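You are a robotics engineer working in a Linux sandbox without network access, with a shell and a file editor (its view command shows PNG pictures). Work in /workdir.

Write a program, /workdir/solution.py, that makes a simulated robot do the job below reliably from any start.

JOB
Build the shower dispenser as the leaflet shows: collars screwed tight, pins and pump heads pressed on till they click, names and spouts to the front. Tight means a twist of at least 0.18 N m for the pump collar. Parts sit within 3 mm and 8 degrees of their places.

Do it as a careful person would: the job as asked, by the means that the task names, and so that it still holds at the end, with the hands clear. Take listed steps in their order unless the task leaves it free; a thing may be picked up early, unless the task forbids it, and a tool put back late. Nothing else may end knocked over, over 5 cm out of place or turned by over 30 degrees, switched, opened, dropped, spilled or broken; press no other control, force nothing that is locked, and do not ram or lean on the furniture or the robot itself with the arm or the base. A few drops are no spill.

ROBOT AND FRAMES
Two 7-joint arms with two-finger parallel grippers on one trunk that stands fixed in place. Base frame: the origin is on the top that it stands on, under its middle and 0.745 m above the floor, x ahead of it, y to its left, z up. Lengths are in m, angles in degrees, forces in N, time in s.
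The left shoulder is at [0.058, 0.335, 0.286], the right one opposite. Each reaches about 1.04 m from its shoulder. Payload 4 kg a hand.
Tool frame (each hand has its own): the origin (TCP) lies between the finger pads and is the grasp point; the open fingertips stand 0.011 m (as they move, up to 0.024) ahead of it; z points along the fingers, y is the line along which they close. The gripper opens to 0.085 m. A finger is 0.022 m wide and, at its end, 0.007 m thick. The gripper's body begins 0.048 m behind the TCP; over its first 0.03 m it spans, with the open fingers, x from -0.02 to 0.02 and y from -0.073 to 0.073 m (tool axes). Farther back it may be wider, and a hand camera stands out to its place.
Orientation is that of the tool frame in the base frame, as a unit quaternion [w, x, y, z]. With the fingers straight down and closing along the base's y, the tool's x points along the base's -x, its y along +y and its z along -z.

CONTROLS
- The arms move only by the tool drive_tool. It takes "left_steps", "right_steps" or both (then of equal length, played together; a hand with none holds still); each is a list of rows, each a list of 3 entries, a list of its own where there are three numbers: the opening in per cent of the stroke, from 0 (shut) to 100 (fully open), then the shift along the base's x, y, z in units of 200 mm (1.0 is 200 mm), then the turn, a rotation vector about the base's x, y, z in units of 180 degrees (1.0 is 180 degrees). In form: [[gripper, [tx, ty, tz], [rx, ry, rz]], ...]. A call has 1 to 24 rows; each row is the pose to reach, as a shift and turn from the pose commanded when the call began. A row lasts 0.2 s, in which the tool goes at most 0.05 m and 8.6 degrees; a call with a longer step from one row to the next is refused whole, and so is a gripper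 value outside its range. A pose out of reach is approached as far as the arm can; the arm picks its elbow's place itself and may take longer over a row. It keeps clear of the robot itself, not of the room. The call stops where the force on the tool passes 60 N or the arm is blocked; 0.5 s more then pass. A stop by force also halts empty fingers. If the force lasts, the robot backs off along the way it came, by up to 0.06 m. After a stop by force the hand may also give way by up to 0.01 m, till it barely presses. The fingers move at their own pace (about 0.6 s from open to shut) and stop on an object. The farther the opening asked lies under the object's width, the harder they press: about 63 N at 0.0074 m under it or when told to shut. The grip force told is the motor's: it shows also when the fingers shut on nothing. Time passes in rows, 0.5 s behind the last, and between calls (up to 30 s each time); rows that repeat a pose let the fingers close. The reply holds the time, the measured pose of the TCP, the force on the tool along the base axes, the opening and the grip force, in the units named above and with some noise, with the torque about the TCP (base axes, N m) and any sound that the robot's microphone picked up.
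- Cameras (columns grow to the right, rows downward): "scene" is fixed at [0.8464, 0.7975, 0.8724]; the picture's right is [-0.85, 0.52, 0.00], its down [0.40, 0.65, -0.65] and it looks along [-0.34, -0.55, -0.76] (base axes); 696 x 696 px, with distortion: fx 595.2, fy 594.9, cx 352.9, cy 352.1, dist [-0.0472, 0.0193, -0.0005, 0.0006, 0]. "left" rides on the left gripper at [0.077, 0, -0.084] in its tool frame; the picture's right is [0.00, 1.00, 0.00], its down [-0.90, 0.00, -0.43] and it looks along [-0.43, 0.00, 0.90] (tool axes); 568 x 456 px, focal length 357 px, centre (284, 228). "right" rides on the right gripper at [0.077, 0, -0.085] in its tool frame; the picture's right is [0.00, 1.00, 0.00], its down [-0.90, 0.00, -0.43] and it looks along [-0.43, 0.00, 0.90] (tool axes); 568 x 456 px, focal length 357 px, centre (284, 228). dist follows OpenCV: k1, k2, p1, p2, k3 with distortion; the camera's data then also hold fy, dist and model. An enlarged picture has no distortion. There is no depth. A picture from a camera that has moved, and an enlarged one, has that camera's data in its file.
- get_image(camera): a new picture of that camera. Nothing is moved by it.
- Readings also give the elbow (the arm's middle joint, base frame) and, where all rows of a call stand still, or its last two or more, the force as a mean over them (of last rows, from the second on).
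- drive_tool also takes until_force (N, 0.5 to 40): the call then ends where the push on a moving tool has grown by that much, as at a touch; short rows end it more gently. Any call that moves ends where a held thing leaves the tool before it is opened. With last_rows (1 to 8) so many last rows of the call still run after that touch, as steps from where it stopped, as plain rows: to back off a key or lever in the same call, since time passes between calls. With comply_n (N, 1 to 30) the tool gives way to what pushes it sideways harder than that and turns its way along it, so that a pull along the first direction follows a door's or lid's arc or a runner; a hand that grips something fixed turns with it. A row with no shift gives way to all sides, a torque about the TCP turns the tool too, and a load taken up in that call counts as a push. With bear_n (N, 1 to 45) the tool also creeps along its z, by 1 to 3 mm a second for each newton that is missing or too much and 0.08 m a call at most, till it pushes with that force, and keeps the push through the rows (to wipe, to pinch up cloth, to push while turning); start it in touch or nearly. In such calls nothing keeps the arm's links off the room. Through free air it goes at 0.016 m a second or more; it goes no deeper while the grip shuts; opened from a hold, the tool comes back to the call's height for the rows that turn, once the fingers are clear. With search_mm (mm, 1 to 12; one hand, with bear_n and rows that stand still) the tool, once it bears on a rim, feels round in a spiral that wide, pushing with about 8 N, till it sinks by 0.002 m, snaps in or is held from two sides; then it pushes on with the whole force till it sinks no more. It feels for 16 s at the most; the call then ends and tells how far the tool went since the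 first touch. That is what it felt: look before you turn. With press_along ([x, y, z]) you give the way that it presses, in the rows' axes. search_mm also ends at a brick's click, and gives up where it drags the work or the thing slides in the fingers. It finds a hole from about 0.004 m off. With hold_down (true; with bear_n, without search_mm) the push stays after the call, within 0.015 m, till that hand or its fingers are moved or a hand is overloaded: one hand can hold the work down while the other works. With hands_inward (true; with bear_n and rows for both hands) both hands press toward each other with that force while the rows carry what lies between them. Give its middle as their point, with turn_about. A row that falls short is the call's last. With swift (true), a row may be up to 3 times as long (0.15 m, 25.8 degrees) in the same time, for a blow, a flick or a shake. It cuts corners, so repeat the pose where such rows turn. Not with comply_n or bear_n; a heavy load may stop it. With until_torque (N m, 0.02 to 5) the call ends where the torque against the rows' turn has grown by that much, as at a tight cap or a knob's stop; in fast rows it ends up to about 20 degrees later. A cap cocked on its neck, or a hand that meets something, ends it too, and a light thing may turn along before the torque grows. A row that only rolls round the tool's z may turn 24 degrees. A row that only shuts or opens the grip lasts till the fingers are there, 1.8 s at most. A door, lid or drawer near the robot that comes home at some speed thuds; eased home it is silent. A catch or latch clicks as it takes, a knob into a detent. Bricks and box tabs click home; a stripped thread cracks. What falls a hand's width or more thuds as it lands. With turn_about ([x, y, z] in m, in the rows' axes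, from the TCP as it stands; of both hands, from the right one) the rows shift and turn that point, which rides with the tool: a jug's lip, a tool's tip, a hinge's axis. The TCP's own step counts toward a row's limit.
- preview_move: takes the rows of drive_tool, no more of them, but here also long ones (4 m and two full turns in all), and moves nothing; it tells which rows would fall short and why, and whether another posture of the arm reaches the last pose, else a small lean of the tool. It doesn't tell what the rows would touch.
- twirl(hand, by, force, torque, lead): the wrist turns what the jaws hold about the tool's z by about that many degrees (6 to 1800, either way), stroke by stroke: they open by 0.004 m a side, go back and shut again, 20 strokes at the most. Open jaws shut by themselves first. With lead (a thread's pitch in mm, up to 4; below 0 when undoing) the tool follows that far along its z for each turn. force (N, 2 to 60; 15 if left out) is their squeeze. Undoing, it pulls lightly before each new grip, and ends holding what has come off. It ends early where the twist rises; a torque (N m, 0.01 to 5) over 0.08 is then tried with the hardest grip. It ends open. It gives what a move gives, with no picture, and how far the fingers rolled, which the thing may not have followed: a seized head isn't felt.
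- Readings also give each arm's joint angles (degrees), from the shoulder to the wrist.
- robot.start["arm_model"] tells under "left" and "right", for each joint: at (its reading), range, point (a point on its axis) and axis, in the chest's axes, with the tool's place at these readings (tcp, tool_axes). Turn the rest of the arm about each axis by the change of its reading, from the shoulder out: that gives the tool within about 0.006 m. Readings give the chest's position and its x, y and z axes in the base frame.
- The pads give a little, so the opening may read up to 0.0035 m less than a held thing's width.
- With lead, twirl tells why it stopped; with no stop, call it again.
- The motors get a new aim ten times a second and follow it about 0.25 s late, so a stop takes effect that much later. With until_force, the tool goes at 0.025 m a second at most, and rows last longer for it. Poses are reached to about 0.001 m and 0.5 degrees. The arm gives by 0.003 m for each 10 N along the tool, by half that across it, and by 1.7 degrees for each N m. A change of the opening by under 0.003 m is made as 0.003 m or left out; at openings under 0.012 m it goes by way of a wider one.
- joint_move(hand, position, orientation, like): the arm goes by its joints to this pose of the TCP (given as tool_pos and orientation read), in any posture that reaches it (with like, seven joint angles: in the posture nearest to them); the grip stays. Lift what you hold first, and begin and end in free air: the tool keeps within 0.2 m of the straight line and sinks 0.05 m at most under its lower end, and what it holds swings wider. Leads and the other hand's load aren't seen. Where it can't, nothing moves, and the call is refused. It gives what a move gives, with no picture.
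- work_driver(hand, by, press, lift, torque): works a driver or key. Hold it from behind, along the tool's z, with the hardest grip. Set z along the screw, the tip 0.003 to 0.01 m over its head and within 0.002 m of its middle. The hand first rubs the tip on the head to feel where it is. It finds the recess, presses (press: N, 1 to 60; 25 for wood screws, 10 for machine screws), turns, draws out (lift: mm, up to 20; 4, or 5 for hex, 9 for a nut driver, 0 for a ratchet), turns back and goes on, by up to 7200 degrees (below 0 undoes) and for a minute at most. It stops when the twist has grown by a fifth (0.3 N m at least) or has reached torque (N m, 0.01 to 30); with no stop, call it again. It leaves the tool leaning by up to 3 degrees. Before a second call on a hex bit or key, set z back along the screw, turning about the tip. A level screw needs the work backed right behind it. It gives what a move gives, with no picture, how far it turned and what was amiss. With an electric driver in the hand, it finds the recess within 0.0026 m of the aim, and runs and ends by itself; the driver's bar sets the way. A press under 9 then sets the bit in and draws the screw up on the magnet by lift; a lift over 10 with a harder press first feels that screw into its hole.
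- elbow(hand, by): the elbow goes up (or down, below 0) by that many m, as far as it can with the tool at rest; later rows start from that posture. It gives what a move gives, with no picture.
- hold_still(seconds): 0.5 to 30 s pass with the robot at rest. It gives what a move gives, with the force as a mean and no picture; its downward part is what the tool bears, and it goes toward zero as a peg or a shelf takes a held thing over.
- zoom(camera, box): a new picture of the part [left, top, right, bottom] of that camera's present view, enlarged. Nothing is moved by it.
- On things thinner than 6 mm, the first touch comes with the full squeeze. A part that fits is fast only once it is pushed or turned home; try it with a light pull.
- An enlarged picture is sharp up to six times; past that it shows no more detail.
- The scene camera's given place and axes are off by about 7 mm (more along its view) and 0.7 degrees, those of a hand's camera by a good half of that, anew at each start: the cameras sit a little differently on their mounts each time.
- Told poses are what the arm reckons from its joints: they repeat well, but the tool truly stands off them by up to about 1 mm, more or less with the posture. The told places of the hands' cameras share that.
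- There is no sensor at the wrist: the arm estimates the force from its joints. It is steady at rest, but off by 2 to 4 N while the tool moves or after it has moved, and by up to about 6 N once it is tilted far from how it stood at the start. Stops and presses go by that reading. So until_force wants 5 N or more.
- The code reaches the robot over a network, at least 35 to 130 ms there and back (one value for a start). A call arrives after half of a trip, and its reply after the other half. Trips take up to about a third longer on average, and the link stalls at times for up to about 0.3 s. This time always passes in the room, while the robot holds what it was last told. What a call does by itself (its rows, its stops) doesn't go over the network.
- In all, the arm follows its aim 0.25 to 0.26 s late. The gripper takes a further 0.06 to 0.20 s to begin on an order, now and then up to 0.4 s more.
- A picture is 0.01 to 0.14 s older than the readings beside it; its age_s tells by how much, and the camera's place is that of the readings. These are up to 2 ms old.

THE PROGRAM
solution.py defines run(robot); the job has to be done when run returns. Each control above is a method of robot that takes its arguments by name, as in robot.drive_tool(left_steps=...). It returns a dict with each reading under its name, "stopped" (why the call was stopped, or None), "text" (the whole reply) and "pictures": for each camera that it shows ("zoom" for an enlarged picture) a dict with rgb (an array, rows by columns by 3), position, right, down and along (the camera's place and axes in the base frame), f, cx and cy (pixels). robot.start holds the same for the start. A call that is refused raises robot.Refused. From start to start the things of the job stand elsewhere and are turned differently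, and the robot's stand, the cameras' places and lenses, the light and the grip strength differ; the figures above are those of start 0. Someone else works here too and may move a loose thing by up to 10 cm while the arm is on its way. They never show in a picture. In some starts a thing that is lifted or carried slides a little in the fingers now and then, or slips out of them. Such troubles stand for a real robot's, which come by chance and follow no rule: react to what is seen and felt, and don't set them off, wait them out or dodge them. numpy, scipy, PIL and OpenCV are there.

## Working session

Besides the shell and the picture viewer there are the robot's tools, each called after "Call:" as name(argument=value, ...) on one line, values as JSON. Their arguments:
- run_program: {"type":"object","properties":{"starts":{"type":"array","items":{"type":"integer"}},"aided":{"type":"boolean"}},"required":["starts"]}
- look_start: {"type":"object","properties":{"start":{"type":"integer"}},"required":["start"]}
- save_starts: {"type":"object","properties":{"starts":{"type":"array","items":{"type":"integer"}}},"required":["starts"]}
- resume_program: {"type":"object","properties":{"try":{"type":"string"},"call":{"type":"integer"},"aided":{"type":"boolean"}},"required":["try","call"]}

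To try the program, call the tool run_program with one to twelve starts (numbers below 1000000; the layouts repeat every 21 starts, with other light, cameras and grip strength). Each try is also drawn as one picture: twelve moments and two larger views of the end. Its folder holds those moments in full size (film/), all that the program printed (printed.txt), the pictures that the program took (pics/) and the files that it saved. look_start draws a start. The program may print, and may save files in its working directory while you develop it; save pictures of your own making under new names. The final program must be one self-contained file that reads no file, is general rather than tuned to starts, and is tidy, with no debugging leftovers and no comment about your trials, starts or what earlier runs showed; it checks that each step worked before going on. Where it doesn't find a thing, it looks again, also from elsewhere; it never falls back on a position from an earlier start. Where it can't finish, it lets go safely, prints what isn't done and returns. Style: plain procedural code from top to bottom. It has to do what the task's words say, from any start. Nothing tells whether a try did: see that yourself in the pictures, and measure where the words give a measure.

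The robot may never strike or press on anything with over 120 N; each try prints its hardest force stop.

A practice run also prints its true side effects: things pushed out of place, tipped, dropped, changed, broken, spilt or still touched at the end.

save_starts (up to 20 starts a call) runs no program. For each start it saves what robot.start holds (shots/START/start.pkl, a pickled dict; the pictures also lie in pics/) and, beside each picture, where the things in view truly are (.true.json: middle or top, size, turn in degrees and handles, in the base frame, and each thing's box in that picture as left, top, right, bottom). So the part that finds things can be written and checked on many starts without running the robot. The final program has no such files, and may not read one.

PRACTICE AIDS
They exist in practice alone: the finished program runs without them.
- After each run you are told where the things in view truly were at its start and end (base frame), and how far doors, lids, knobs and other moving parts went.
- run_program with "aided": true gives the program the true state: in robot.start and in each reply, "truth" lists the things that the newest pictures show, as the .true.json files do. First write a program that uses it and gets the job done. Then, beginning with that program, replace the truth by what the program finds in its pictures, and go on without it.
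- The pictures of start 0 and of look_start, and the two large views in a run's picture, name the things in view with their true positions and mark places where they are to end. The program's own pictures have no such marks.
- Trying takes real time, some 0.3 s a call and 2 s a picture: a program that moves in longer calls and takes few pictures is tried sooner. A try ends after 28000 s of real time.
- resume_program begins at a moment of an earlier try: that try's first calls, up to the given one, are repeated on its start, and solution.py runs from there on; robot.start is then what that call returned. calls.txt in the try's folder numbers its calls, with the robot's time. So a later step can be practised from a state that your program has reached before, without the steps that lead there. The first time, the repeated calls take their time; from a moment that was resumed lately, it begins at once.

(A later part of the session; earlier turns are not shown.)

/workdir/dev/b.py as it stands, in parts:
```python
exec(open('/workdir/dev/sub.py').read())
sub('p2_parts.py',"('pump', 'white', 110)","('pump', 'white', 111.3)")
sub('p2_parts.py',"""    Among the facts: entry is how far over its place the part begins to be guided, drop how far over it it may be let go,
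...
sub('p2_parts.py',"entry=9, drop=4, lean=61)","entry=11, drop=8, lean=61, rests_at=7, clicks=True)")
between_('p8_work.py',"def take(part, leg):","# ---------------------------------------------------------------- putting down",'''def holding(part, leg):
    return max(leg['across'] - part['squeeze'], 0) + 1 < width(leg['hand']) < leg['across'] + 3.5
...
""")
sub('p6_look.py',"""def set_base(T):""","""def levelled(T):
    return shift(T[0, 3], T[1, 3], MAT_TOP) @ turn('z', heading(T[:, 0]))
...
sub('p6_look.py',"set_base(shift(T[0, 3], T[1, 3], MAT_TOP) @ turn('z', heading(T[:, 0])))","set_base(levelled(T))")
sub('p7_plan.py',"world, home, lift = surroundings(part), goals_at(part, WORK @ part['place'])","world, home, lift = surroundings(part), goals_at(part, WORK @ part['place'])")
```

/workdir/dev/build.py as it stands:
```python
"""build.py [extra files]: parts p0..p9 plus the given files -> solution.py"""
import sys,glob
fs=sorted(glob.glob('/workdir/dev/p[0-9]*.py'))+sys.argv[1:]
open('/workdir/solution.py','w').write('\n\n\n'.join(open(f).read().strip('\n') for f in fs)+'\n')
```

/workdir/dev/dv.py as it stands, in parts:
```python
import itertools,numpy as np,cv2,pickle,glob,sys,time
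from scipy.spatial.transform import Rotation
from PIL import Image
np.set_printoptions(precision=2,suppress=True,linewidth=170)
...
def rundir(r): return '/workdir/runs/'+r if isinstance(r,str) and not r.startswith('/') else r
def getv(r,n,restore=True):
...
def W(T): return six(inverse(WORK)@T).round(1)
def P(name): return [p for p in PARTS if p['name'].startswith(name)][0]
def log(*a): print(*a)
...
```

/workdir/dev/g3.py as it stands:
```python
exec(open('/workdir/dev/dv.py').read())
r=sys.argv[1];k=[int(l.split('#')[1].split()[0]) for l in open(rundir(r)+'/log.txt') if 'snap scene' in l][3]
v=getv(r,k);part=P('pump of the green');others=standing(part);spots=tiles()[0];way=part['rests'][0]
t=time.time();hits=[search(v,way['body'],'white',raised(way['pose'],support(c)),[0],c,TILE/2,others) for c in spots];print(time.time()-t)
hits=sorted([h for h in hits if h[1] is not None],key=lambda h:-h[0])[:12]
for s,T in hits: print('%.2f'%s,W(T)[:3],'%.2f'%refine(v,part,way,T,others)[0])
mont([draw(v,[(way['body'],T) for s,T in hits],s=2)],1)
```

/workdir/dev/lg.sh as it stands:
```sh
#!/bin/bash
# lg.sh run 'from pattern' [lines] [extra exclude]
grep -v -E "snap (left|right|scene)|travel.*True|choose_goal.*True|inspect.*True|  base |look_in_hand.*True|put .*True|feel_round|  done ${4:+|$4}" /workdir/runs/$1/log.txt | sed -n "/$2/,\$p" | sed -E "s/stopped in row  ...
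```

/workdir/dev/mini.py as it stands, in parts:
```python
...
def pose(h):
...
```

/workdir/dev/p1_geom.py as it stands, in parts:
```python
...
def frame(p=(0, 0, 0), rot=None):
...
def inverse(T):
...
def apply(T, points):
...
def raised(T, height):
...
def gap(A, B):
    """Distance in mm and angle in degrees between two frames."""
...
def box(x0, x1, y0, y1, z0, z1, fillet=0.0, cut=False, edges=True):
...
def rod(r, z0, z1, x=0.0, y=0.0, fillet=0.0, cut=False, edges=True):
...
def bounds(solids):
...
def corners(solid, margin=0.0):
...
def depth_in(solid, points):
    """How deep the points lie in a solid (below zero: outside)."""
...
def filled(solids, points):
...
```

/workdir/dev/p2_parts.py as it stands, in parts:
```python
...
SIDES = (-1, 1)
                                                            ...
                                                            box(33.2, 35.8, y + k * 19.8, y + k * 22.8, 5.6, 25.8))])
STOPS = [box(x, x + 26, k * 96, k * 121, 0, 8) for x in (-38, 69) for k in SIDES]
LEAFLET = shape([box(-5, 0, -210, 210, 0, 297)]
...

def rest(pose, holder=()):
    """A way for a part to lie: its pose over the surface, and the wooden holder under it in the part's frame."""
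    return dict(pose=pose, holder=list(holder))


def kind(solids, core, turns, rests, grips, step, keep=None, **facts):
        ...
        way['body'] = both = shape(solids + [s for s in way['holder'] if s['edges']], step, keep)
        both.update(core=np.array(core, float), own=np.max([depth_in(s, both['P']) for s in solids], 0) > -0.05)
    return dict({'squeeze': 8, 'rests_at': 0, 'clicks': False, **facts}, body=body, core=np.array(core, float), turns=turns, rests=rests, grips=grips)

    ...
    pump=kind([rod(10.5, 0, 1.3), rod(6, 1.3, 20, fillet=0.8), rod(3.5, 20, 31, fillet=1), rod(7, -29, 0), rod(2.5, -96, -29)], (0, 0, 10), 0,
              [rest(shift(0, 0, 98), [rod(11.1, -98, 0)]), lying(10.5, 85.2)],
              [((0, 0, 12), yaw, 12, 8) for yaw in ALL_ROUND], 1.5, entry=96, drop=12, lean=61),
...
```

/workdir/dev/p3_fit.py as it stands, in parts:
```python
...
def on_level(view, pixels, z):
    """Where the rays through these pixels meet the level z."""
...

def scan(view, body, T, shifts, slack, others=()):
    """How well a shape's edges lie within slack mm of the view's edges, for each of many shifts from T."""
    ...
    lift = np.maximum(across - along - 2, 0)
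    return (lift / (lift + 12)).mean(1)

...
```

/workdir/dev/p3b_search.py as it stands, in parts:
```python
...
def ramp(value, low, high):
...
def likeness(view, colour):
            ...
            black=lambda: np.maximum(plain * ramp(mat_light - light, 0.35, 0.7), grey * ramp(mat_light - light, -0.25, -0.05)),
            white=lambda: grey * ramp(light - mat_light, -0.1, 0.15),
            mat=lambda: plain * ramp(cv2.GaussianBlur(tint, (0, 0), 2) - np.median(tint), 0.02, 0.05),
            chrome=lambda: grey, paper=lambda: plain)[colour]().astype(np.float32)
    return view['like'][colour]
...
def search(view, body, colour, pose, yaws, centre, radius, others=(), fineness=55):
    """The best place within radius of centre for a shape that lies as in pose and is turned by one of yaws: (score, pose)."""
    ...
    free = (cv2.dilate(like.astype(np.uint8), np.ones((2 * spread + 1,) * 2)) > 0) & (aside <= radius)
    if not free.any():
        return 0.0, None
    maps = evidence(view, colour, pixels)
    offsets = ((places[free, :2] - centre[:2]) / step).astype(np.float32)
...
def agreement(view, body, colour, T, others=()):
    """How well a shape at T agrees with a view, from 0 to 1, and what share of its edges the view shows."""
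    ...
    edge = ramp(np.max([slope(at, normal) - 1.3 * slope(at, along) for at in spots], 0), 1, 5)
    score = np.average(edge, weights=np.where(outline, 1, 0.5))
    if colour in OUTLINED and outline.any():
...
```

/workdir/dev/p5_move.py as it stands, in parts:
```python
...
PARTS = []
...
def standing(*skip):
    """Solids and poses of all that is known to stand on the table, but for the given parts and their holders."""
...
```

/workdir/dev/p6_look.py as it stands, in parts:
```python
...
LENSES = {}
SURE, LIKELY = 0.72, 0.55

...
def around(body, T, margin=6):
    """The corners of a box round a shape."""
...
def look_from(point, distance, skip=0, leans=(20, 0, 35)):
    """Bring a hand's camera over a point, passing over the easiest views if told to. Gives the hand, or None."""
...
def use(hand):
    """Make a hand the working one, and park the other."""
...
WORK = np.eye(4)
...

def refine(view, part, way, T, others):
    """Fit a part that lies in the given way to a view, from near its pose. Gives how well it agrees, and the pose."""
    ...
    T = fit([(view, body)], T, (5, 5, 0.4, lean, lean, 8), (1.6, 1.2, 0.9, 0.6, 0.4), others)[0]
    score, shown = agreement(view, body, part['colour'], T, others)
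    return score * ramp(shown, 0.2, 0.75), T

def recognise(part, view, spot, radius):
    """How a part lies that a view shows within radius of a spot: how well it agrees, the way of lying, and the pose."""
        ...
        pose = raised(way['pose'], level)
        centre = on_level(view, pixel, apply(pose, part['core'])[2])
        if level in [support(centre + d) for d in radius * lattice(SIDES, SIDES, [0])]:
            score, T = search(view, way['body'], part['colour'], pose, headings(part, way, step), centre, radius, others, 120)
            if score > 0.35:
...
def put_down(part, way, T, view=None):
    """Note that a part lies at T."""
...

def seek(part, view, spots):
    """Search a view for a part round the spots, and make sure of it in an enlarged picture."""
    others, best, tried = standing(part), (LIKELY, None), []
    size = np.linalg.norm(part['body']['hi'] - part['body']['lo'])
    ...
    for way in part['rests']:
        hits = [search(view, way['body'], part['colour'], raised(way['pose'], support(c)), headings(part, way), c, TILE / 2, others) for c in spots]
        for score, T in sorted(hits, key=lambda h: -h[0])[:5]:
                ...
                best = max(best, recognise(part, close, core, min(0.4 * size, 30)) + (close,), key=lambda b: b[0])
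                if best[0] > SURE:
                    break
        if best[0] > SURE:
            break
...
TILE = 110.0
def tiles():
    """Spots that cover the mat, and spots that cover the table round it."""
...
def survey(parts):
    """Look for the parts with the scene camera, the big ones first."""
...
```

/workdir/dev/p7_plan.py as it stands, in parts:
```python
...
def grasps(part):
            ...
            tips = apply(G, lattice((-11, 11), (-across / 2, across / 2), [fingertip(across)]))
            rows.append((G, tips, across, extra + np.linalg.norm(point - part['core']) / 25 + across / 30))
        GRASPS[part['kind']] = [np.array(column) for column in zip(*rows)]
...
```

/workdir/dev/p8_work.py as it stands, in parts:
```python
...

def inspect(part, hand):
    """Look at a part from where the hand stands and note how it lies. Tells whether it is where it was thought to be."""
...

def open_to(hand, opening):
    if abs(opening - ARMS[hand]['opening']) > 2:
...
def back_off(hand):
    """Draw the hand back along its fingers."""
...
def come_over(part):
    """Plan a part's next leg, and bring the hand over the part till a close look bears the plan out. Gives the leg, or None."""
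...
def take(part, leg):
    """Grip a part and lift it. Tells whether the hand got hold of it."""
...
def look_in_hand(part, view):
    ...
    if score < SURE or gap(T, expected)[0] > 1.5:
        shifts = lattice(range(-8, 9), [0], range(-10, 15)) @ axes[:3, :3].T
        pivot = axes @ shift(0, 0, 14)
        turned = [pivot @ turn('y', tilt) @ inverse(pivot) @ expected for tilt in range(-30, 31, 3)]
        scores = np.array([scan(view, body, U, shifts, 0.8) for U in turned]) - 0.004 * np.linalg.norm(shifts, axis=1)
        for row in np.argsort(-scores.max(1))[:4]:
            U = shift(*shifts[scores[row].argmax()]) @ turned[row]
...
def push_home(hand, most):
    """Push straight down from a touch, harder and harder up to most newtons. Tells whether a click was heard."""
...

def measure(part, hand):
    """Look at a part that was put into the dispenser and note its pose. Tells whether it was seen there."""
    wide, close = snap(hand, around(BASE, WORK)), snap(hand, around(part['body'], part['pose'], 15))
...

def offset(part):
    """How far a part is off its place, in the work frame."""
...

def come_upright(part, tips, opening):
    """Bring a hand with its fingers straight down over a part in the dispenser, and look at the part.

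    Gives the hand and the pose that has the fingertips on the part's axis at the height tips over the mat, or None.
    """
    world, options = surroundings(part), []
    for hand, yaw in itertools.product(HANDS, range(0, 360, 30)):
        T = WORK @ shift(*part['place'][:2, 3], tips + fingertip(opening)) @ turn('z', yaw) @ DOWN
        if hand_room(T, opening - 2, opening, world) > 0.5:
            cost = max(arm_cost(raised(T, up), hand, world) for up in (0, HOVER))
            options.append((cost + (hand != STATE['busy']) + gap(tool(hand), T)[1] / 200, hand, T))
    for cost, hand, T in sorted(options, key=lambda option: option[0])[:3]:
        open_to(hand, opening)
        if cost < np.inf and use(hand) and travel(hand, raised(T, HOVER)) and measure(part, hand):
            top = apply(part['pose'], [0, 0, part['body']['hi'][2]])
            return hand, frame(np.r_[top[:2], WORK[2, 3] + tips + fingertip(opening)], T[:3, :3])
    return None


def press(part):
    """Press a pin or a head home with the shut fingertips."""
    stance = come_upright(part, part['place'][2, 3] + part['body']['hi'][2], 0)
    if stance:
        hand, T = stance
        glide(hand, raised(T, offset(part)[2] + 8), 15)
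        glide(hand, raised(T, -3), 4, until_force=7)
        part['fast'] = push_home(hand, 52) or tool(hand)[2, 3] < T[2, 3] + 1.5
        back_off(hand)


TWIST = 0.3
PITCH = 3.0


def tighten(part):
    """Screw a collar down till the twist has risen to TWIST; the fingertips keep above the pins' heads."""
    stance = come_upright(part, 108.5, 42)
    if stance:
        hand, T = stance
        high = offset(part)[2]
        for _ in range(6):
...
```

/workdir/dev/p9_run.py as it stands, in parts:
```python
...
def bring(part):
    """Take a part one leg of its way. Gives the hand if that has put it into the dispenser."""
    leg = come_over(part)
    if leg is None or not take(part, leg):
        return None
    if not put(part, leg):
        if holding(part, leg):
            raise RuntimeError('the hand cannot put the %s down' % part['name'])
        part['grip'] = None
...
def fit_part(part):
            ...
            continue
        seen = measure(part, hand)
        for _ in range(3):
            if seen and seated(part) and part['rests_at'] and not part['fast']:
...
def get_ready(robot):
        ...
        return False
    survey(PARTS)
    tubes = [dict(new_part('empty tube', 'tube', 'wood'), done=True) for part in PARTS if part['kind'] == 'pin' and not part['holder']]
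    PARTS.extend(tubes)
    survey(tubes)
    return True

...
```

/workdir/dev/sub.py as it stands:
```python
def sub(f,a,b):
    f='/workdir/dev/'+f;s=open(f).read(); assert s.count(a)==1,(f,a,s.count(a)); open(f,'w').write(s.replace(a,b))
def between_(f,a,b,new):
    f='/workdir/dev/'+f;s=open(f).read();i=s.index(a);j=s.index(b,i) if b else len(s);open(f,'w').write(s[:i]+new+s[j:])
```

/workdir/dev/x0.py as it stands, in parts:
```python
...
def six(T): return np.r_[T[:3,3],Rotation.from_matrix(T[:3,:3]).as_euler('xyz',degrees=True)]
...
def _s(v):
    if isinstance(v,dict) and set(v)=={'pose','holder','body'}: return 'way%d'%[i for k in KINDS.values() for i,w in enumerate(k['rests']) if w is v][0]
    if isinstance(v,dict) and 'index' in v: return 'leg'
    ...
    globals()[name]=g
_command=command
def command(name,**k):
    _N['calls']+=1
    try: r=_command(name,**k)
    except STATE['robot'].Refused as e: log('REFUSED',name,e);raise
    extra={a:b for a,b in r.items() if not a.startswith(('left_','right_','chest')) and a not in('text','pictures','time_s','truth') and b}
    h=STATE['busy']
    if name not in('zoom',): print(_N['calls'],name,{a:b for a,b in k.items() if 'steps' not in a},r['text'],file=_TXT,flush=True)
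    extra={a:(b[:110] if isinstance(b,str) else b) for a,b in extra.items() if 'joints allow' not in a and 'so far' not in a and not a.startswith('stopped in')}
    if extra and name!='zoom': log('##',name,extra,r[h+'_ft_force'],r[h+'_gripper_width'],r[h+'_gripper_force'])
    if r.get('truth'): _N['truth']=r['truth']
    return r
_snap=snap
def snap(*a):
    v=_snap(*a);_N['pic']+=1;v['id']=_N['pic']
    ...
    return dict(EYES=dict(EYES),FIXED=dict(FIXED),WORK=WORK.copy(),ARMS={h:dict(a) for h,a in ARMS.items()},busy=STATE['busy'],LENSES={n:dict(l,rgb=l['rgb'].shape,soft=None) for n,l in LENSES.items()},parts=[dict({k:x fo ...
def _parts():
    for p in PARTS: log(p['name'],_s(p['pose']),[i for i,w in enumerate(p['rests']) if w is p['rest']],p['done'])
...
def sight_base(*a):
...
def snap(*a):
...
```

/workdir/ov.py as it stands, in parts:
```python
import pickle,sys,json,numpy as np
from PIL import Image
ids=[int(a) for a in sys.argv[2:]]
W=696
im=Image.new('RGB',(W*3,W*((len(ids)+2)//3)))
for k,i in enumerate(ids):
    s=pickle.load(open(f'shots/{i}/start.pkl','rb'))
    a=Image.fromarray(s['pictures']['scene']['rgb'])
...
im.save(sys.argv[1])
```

View /workdir/m.png

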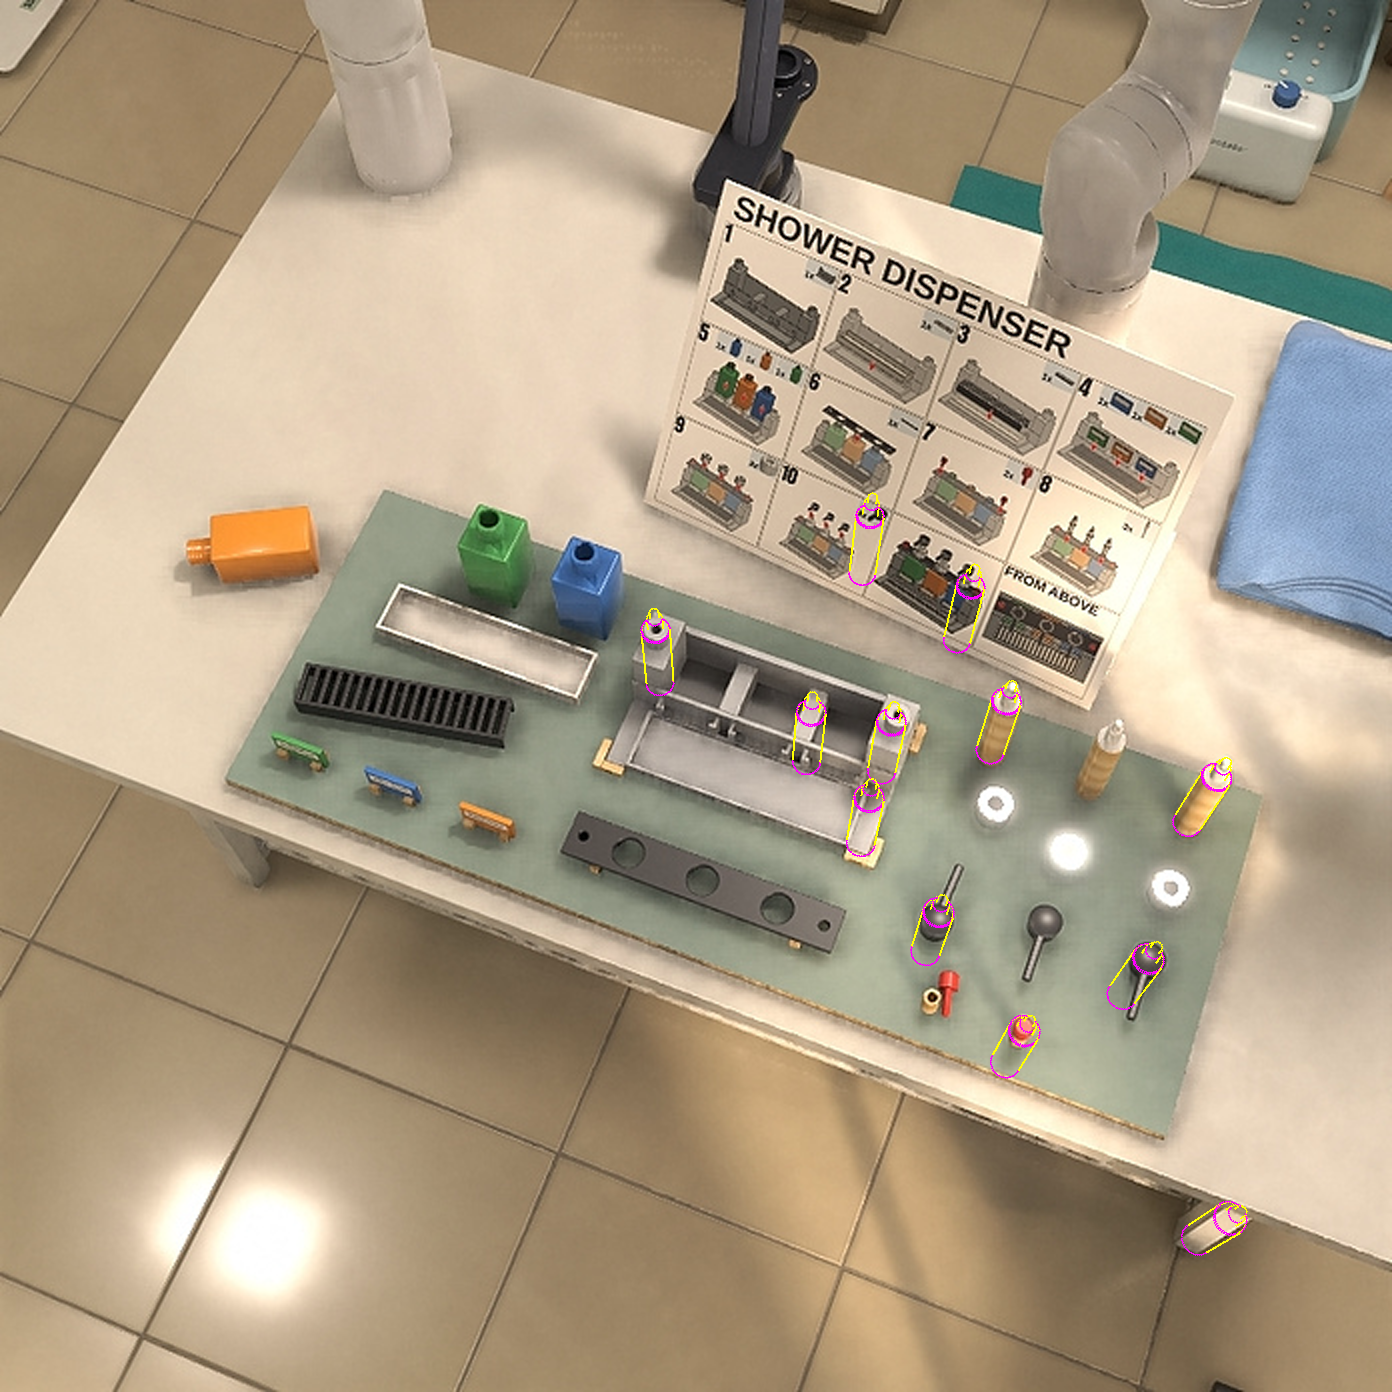

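```bash
cd /workdir; python - <<'E'
exec(open('/workdir/dev/sub.py').read())
# balanced weights
sub('p3_fit.py','def scan(view, body, T, shifts, slack, others=()):','''def fair_shares(normal):
    """Weights under which the few edge samples that run one way count nearly as much as the many that run another."""
    return 1 / (((normal @ normal.T) ** 8).sum(1) + 0.1 * len(normal))


def scan(view, body, T, shifts, slack, others=()):''')
sub('p3_fit.py','    return (lift / (lift + 12)).mean(1)','    return np.average(lift / (lift + 12), 1, fair_shares(normal))')
sub('p3b_search.py','weights=np.where(outline, 1, 0.5))','weights=np.where(outline, 1, 0.5) * fair_shares(normal))')
# gates
sub('p3b_search.py',"            white=lambda: grey * ramp(light - mat_light, -0.1, 0.15),\n","            white=lambda: np.maximum(ramp(mat_tint - tint, 0.03, 0.065) * ramp(light - mat_light, -0.2, 0.05), ramp(light - mat_light, 0.25, 0.45)),\n")
sub('p3b_search.py',"chrome=lambda: grey, paper","chrome=lambda: np.maximum(ramp(mat_tint - tint, 0.03, 0.065), ramp(light - mat_light, 0.25, 0.45)), paper")
# pump is known by its tube
sub('p2_parts.py','''def rest(pose, holder=()):
    """A way for a part to lie: its pose over the surface, and the wooden holder under it in the part's frame."""
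    return dict(pose=pose, holder=list(holder))''','''def rest(pose, holder=(), by_holder=False):
    """A way for a part to lie: its pose over the surface, the wooden holder under it in the part's frame, and whether that is the plainer to see."""
    return dict(pose=pose, holder=list(holder), by_holder=by_holder)''')
sub('p2_parts.py',"""        both.update(core=np.array(core, float), own=np.max([depth_in(s, both['P']) for s in solids], 0) > -0.05)
""","""        if way['by_holder']:
            both['own'] = np.max([depth_in(s, both['P']) for s in solids], 0) <= -0.05
        else:
            both.update(core=np.array(core, float), own=np.max([depth_in(s, both['P']) for s in solids], 0) > -0.05)
""")
sub('p2_parts.py',"[rod(11.1, -98, 0)]), lying","[rod(11.1, -98, 0)], True), lying")
sub('p2_parts.py',"for x in (-38, 69) for k in SIDES]","for x in (-38, 69) for k in SIDES] + [box(-28.8, 85.7, -111.8, 111.8, -12, 5.6)]")
sub('p6_look.py','def refine(view, part, way, T, others):','''def colour_of(part, way):
    return 'wood' if way['by_holder'] else part['colour']


def refine(view, part, way, T, others):''')
sub('p6_look.py',"agreement(view, body, part['colour'], T, others)\n    return score *","agreement(view, body, colour_of(part, way), T, others)\n    return score *")
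sub('p6_look.py',"centre = on_level(view, pixel, apply(pose, part['core'])[2])","centre = on_level(view, pixel, apply(pose, part['core'])[2]) + (apply(pose, way['body']['core']) - apply(pose, part['core']))")
sub('p6_look.py',"search(view, way['body'], part['colour'], pose,","search(view, way['body'], colour_of(part, way), pose,")
sub('p6_look.py',"search(view, way['body'], part['colour'], raised(","search(view, way['body'], colour_of(part, way), raised(")
sub('p6_look.py','def seek(part, view, spots):','def seek(part, view, spots, least=SURE):')
sub('p6_look.py',"standing(part), (LIKELY, None), []","standing(part), (least, None), []")
sub('p6_look.py',"""                if best[0] > SURE:
                    break
        if best[0] > SURE:""","""                if best[0] > CERTAIN:
                    break
        if best[0] > CERTAIN:""")
sub('p6_look.py',"SURE, LIKELY = 0.72, 0.55","CERTAIN, SURE, LIKELY = 0.8, 0.72, 0.55")
# visible ends
sub('p7_plan.py',"""            rows.append((G, tips, across, extra + np.linalg.norm(point - part['core']) / 25 + across / 30))""",
"""            out_of_view = 1.2 * (apply(inverse(G), corners(part['body']))[:, 0].max() > 80)
            rows.append((G, tips, across, extra + out_of_view + np.linalg.norm(point - part['core']) / 25 + across / 30))""")
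E
cat > dev/g4.py <<'E'
# offline: score every inspect view / measure view of runs against the logged result
exec(open('/workdir/dev/dv.py').read())
import re
for r in sys.argv[1:]:
    L=open(rundir(r)+'/log.txt').read().split('\n');k=None;out=[]
    for l in L:
        m=re.search(r'snap (left|right) #(\d+)',l)
        if m and l[12:].startswith('  snap') and (k is None or k[1]): k=[int(m.group(2)),0]
        m=re.search(r' inspect (.*) (left|right) -> (\w+)',l)
        if m and k:
            v=getv(r,k[0]);p=P(m.group(1));k[1]=1
            PARTS[:]=[q for q in PARTS if q['kind']!='tube']
            if p['rest'] is None: continue
            s,T=refine(v,p,p['rest'],p['pose'],standing(p));s2,w2,T2=recognise(p,v,apply(p['pose'],p['core']),12)
            out.append('%s#%d %.2f/%.2f'%(p['kind'],k[0],s,s2)+('' if T2 is None or gap(T,T2)[0]<.7 else '(%.1f)'%gap(T,T2)[0]))
        elif re.search(r' (take|put|measured|get_ready|find) ',l): k=None
    print(r,' '.join(out))
E
python dev/g4.py 017_start0 017_start1 017_start2 017_start3 017_start4 017_start5; sed -i "s/way\['body'\],'white'/way['body'],colour_of(part,way)/" dev/g3.py; python dev/g3.py 017_start3 | head -6;  python dev/g3.py 017_start1 | head -6
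```

```text
017_start0 trough#38 0.98/0.98 grid#48 0.87/0.86 plate#53 0.97/0.97 plate#56 0.98/0.98 plate#61 0.96/0.96 plate#66 0.97/0.97 bottle#71 0.93/0.93 bottle#76 0.97/0.93 bottle#81 0.95/0.95 bar#86 0.92/0.92 pin#91 0.98/0.98 pin#96 0.96/0.96 pump#101 0.97/0.97 pump#102 0.97/0.97 pump#107 0.96/0.96 pump#112 0.97/0.97 collar#117 0.90/0.90
017_start1 trough#43 0.99/0.99 grid#48 0.91/0.91 grid#59 0.93/0.93 grid#70 0.95/0.95 plate#80 0.97/0.98 plate#85 0.98/0.98 plate#90 0.97/0.97 bottle#100 0.91/0.91 bottle#105 0.98/0.94 bottle#110 0.96/0.96 bar#115 0.98/0.98 pin#120 0.99/0.99 pin#125 0.97/0.93 pin#127 0.96/0.92 pump#136 0.74/0.82 pump#141 0.88/0.89 pump#146 0.03/0.05(93.8) pump#157 0.00/0.08(91.1) pump#158 0.00/0.02(93.5) pump#194 0.00/0.00 pump#200 0.97/0.97 collar#205 0.89/0.91 collar#218 0.89/0.89 collar#235 0.86/0.86
017_start2 trough#37 1.00/1.00 trough#38 0.77/0.63(24.0) grid#43 0.93/0.93
017_start3 trough#50 0.71/0.71 grid#55 0.93/0.92
017_start4 trough#41 0.98/0.98 trough#42 1.00/0.96(15.7) grid#47 0.96/0.96 plate#52 0.97/0.97 plate#57 0.83/0.85
017_start5 trough#36 0.98/0.98 trough#37 0.99/0.95(15.6) grid#42 0.92/0.92
0.3732028007507324
0.84 [-36.5 176.5  98. ] 0.95
0.83 [-34.3 339.6  98. ] 0.90
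0.71 [183.5 203.4  86. ] 0.36
0.65 [270.1 433.2  86. ] 0.18
0.53 [-148.7   85.6   86. ] 0.00
0.2296907901763916
0.84 [-36.2 176.5  98. ] 0.93
0.76 [-33.8 339.7  98. ] 0.80
0.63 [ -2.4 163.1  98. ] 0.34
0.62 [  88.3 -105.2   98. ] 0.17
0.55 [  14.5 -107.6   98. ] 0.00
```

```bash
cd /workdir; python - <<'E'
exec(open('/workdir/dev/sub.py').read())
sub('p3b_search.py',"""    if not free.any():
        return 0.0, None
""","""    for solids, T in others if free.any() else ():
        local = apply(inverse(T), places[free])
        if depth_in(bounds(solids), local).max(initial=0) > 0:
            free[free] = ~filled(solids, local)
    if not free.any():
        return 0.0, None
""")
E
dev/lg.sh 017_start2 '===== drip trough' 14 | cut -c1-130; dev/lg.sh 017_start3 '===== drip trough' 10 | cut -c1-130; python dev/ov.py 017_start2:37,38 017_start3:50 raw s0.7
```

```text
 56 45.0 ===== drip trough
 56 45.0 plan drip trough ('left', '3.3', 19.0, 'W[ 53.7 -248.3 31.8 180. -0. -90. ]', 'W[ 80.9 12. 37.9 180. 0. -90. ]', '0.0', F
 61 96.8 plan drip trough ('left', '4.2', 19.0, 'W[ 51. -320. 31.6 180. -0. -90.1]', 'W[ 80.9 -60. 37.9 180. 0. -90. ]', '0.0', Fa
 64 100.0 recognise drip trough left [ 259.47 -118.96 19.76] 12 -> (0.60,way2,W[ 36.3 -262.5 22. 0.8 89.9 0.6])
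 64 100.0 plan drip trough ('left', '4.3', 19.0, 'W[ 50.9 -319.9 31.6 180. -0. -90. ]', 'W[ 80.9 -60. 37.9 180. 0. -90. ]', '0.0',
 69 108.6 take drip trough leg -> True
 77 117.7 short 0.66
 83 122.0 measured W[ 60.8 0.4 5.5 0.1 0.2 -179.9] 0.98
 83 122.0 ===== drip grid
 83 122.0 plan drip grid ('left', '3.0', 52.0, 'W[ 109.2 -260.5 34. -180. 0.2 -90. ]', 'W[ 60.4 0. 43.8 -180. 0. -90. ]', '0.9', F
 89 129.0 recognise drip grid left [ 313.3 -173.29 27.01] 12 -> (0.87,way0,W[ 106.3 -259.4 -0.6 -0.2 -0.1 180. ])
 89 129.0 plan drip grid ('left', '3.0', 52.0, 'W[ 106.3 -259.5 34.2 179.9 0.2 -90. ]', 'W[ 60.4 0. 43.8 -180. 0. -90. ]', '0.9', 
 94 138.0 take drip grid leg -> True
 102 146.7 short 5.02
 69 44.8 ===== drip trough
 69 44.8 plan drip trough ('left', '4.8', 19.0, 'W[ 48. -302.6 31.9 -180. -0. -89.9]', 'W[ 80.9 -60. 37.9 -180. 0. -90. ]', '0.0',
 74 117.7 TRUTH unknown dosing pump [-37. 257. 66.] 90.0 0 off 82
 74 117.7 TRUTH unknown pump collar [ 28. 257. 10.] 90.0 0 off 67
 74 117.7 recognise drip trough left [513.55 -33.12 19.98] 12 -> (0.74,way0,W[ 26.2 -242.4 0.2 0. -0. -179.9])
 74 117.7 plan drip trough ('left', '4.3', 19.0, 'W[ 46.8 -302.4 32.2 -180. -0.1 -89.9]', 'W[ 80.9 -60. 37.9 -180. 0. -90. ]', '0.
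 79 126.1 take drip trough leg -> True
 87 135.3 ## drive_tool {'stopped': 'FORCE} [-0.7, 0.9, 0.8] 0.00 46.0
 87 135.3 short 3.13
 93 139.9 measured W[60.3 -0.1 6.8 0.6 0.5 0.2] 0.99
```

View /workdir/m.png

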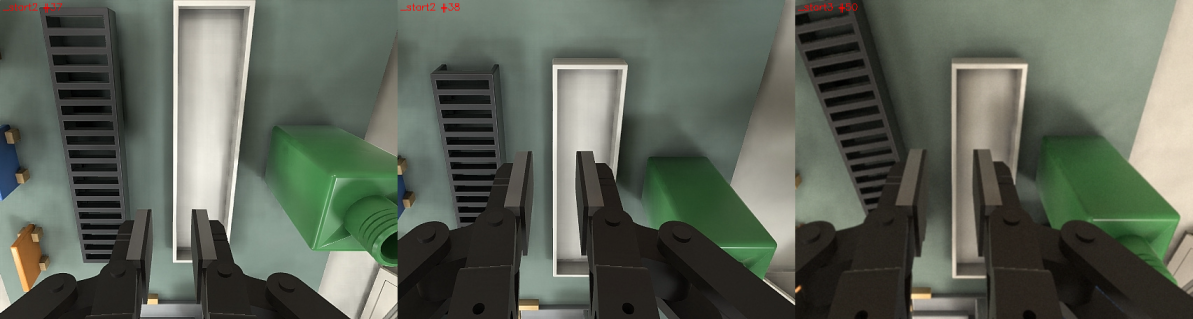

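```bash
cd /workdir; python - <<'E'
exec(open('/workdir/dev/sub.py').read())
sub('p6_look.py','ramp(shown, 0.2, 0.75)','ramp(shown, 0.15, 0.62)')
between_('p8_work.py','def inspect(part, hand):','def open_to','''def step_aside(hand):
    """Move the hand a little to the side, for a second view. Tells whether there was room."""
    start, world = ARMS[hand]['aim'], obstacles(hand)
    options = [raised(start @ shift(0, 45 * side, 0), 12) for side in SIDES]
    rooms = [way_room(hand, joints(hand), settle(hand, joints(hand)[None], T)[0], hand_cloud(width(hand))[::3], world) for T in options]
    return max(rooms) > 5 and not glide(hand, options[int(np.argmax(rooms))])


def locate(part, views, shifts, slack):
    """Fit a part freely to the views, from the best of the shifts from its noted pose. Gives how well it agrees, and the pose."""
    others, body, best = standing(part), part['body'], (0.0, None)
    scores = np.mean([scan(view, body, part['pose'], shifts, slack, others) for view in views], 0) - 0.004 / slack * np.linalg.norm(shifts * [1, 1, 0.2], axis=1)
    for _ in range(3):
        start = shifts[scores.argmax()]
        scores[np.linalg.norm(shifts - start, axis=1) < 4 * slack] = -1
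        T = fit([(view, body) for view in views], shift(*start) @ part['pose'], (2, 2, 3, 3, 3, 4), slack * np.array([3, 2.4, 2]), others)[0]
        T = fit([(view, body) for view in views], T, (2, 2, 3, 3, 3, 4), (1, 0.7, 0.5, 0.4, 0.3), others)[0]
        colour = 'paper' if part['colour'] == 'black' else part['colour']
        score = np.mean([agreement(view, body, colour, T, others)[0] for view in views])
        if score > best[0] + 0.02:
            best = score, T
    return best


def measure(part, hand):
    """Look from two sides at a part that is in the dispenser and note its pose. Tells whether it was seen there."""
    wide, views = snap(hand, around(BASE, WORK)), [snap(hand, around(part['body'], part['pose'], 15))]
    if step_aside(hand):
        views.append(snap(hand, around(part['body'], part['pose'], 15)))
    sight_base([wide] + views)
    near, heights = np.arange(-2, 2.1, 0.5), np.arange(-2, min(part['entry'], 30) + 3) - offset(part)[2]
    score, T = locate(part, views, lattice(near, near, heights), 0.5)
    if score < CERTAIN:
        far = lattice(range(-10, 11, 2), range(-44, 45, 2), heights[::2]) @ WORK[:3, :3].T
        score, T = max((score + 0.05, T), locate(part, views, far, 1.2), key=lambda found: found[0])
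    log('measured', _s(T), score)
    if score > LIKELY:
        part['pose'] = T
    return score > LIKELY


def inspect(part, hand):
    """Look at a part from where the hand stands and note how it lies. Tells whether it is where it was thought to be."""
    before, way = part['pose'], part['rest']
    if way:
        view = snap(hand, around(part['body'], before, 22))
        score, T = refine(view, part, way, before, standing(part))
        if score < 0.86:
            score, way, T = max((score, way, T), recognise(part, view, apply(before, part['core']), 12), key=lambda found: found[0])
        if score > SURE:
            put_down(part, way, T, view)
            return True
    else:
        here = ARMS[hand]['aim']
        seen = measure(part, hand)
        glide(hand, here)
        if seen:
            return True
    part['pose'] = None
    seek(part, snap(hand), before[:3, 3] + TILE * lattice((-1, 0, 1), (-1, 0, 1), [0]))
    if part['pose'] is None and way and score > LIKELY:
        put_down(part, way, T, view)
        return True
    return False


def find(part):
    """Look for a part that is not where it was: with the scene camera, then from above."""
    survey([part])
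    for (skip, least), y in itertools.product(((0, SURE), (4, 0.62)), (0, -250, 250, -480, 480)):
        if part['pose'] is None:
            hand = look_from(apply(WORK, [50, y, 0]), 380, skip)
            if hand:
                view = snap(hand)
                any(seek(part, view, spots, least) for spots in tiles())
    return part['pose'] is not None


''')
sub('p8_work.py',"        shifts = lattice(range(-8, 9), [0], range(-10, 15))","        reach = 8 + int(0.3 * np.abs(apply(part['grip'], corners(body))[:, 0]).max())\n        shifts = lattice(range(-reach, reach + 1), [0], range(-10, 15))")
sub('p8_work.py',"- 0.004 * np.linalg.norm(shifts, axis=1)\n        for row","- 0.04 / reach * np.linalg.norm(shifts, axis=1)\n        for row")
between_('p8_work.py','def measure(part, hand):\n    """Look at a part that was put','def offset(part)','')
between_('p8_work.py','def come_upright',None,'''def come_upright(part, tips, opening):
    """Bring a hand with its fingers straight down over a part in the dispenser, and look at the part.

    Gives the hand and the pose that has the fingertips on the part's axis at the height tips over the mat, or None.
    """
    world, options = surroundings(part), []
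    for hand, yaw in itertools.product(HANDS, range(0, 360, 30)):
        T = WORK @ shift(*part['place'][:2, 3], tips + fingertip(opening)) @ turn('z', yaw) @ DOWN
        if hand_room(T, opening - 2, opening, world) > 0.5:
            cost = max(arm_cost(raised(T, up), hand, world) for up in (0, HOVER))
            options.append((cost + (hand != STATE['busy']) + gap(tool(hand), T)[1] / 200, hand, T))
    for cost, hand, T in sorted(options, key=lambda option: option[0])[:3]:
        open_to(hand, opening)
        if cost < np.inf and use(hand) and travel(hand, raised(T, HOVER)) and measure(part, hand):
            top = apply(part['pose'], [0, 0, part['body']['hi'][2]])
            T = frame(np.r_[top[:2], WORK[2, 3] + tips + fingertip(opening)], T[:3, :3])
            glide(hand, raised(T, HOVER - 15))
            return hand, T
    return None


def press(part):
    """Press a pin or a head home with the shut fingertips."""
    stance = come_upright(part, part['place'][2, 3] + part['body']['hi'][2], 0)
    if stance:
        hand, T = stance
        glide(hand, raised(T, offset(part)[2] + 8), 15)
        glide(hand, raised(T, -3), 4, until_force=7)
        part['fast'] = push_home(hand, 52) or tool(hand)[2, 3] < T[2, 3] + 1.5
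        back_off(hand)


TWIST, LEAST_TWIST = 0.3, 0.23
PITCH = 3.0
SWEEP = 120


def roll_to(hand, place, wrist):
    """Roll the upright tool till its last joint stands at the angle wrist, and bring it to the place."""
    start, by = ARMS[hand]['aim'], wrist - joints(hand)[6]
    count = int(abs(by) / 7) + 1
    shares = (np.arange(count) + 1) / count
    upright = (turn('z', heading(start[:, 0]) + 180) @ DOWN)[:3, :3]
    drive(hand, [frame(start[:3, 3] + k * (place - start[:3, 3]), upright) @ turn('z', k * by) for k in shares])


def tighten(part):
    """Screw a collar down till the twist has risen to TWIST, in strokes that keep the wrist far from its limits."""
    stance = come_upright(part, 104, 42)
    if stance:
        hand, T = stance
        high = offset(part)[2]
        roll_to(hand, ARMS[hand]['aim'][:3, 3], -SWEEP / 2)
        if not glide(hand, raised(frame(T[:3, 3], ARMS[hand]['aim'][:3, :3]), np.clip(high, 0, 7)), 8, until_force=10):
            for _ in range(13):
                stopped = command('twirl', hand=hand, by=SWEEP, force=20, torque=TWIST, lead=PITCH)['stopped']
                ARMS[hand].update(aim=tool(hand), opening=width(hand))
                log('stroke', joints(hand), six(inverse(WORK) @ tool(hand)))
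                if stopped:
                    slips_at = re.search(r'about ([0-9.]+) N m', stopped)
                    part['fast'] = 'torque asked' in stopped or bool(slips_at) and float(slips_at[1]) >= LEAST_TWIST
                    break
                high -= PITCH * SWEEP / 360
                roll_to(hand, raised(T, np.clip(high, 0, 7))[:3, 3], -SWEEP / 2)
        back_off(hand)
''')
sub('p0_head.py','import itertools\n','import itertools\nimport re\n')
sub('p9_run.py',"""    leg = come_over(part)
    if leg is None or not take(part, leg):
        return None
""","""    leg = come_over(part)
    if leg is None:
        raise RuntimeError('no way was found to take the ' + part['name'])
    if not take(part, leg):
        return None
""")
sub('p9_run.py',"""    survey(PARTS)
""","""    survey(PARTS)
    for part in PARTS:
        if part['pose'] is None:
            find(part)
""")
sub('p9_run.py',"""        seen = measure(part, hand)
        for _ in range(3):""","""        seen = part['kind'] == 'collar' or measure(part, hand)
        for _ in range(3):""")
# dev: truth tracking
sub('x0.py',"    if r.get('truth'): _N['truth']=r['truth']\n","    if r.get('truth'): _track(_N.get('truth') or [],r['truth'],name);_N['truth']=r['truth']\n")
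sub('x0.py',"_command=command\n","""_command=command
def _track(old,new,name):
    h=STATE['busy'];Tn=tool(h);To=_N.get('tool',Tn);_N['tool']=Tn;w=width(h)
    for t in new:
        c=np.array(t['centre'])*1000;same=[o for o in old if o['name']==t['name']]
        if not same or any(np.linalg.norm(np.array(o['centre'])*1000-c)<1.8 and abs(o['tilt']-t['tilt'])<3 for o in same): continue
        gone=[o for o in same if not any(n['name']==t['name'] and np.linalg.norm(np.array(o['centre'])-n['centre'])<.0018 and abs(o['tilt']-n['tilt'])<3 for n in new)]
        if not gone: continue
        o=min(gone,key=lambda o:np.linalg.norm(np.array(o['centre'])*1000-c));b=np.array(o['centre'])*1000
        rel=apply(inverse(Tn),c)-apply(inverse(To),b)
        if np.linalg.norm(rel)<2 and np.linalg.norm(Tn[:3,3]-c)<100: continue
        if name=='zoom' and np.linalg.norm(b-c)>110: continue
        log('MOVED',name,t['name'],apply(inverse(WORK),b).round(),'->',apply(inverse(WORK),c).round(),'tilt',o['tilt'],t['tilt'],'yaw',o['yaw'],t['yaw'],'in tool',rel.round(),'dist %.0f'%np.linalg.norm(Tn[:3,3]-c))
""")
sub('x0.py',"    if isinstance(v,dict) and set(v)=={'pose','holder','body'}:","    if isinstance(v,dict) and 'by_holder' in v:")
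sub('x0.py',"def _parts():","_N['truth']=None\ndef _parts():")
E
python dev/build.py dev/x0.py; python -c "import ast;ast.parse(open('solution.py').read())"; cat > dev/g5.py <<'E'
exec(open('/workdir/dev/dv.py').read())
for r,k,n in (('017_start5',46,'drip grid'),('017_start1',47,'drip trough'),('017_start0',121,'collar of the green')):
    v=getv(r,k);p=P(n);t=time.time();near,heights=np.arange(-2,2.1,.5),np.arange(-2,min(p['entry'],30)+3)-offset(p)[2]
    s,T=locate(p,[v],lattice(near,near,heights),.5);print(n,s,W(T),time.time()-t)
    s,T=locate(p,[v],lattice(range(-10,11,2),range(-44,45,2),heights[::2])@WORK[:3,:3].T,1.2);print(n,s,W(T),time.time()-t)
E
python dev/g5.py
```

```text
drip grid 0.9672953516723425 [ 60.1   0.5   9.3  -0.    0.4 179.6] 0.2864975929260254
drip grid 0.957704891547748 [ 60.6   1.2  10.8  -0.8   0.1 179.5] 0.6396410465240479
drip trough 0.7341730237347303 [59.3 -2.   8.4 -2.4 -0.8  0.2] 0.19314050674438477
drip trough 0.981367368019214 [59.  -7.8  8.2 -2.4  0.4  0.1] 0.41043925285339355
collar of the green 0.9438227713162026 [ -0.9 -63.4 102.4   0.9  -0.3 -90.5] 0.1720564365386963
collar of the green 0.9429945067573413 [ -2.  -64.7 106.1  -0.    0.2 -89.6] 0.5562889575958252
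```

```bash
cd /workdir; sed -i 's/come_upright(part, 104, 42)/come_upright(part, 108.7, 42)/; s/np.clip(high, 0, 7)/np.clip(high - 3, 0, 4)/' dev/p8_work.py; python dev/build.py dev/x0.py; python -c "import ast;ast.parse(open('solution.py').read())"
```

```text
(no output)
```

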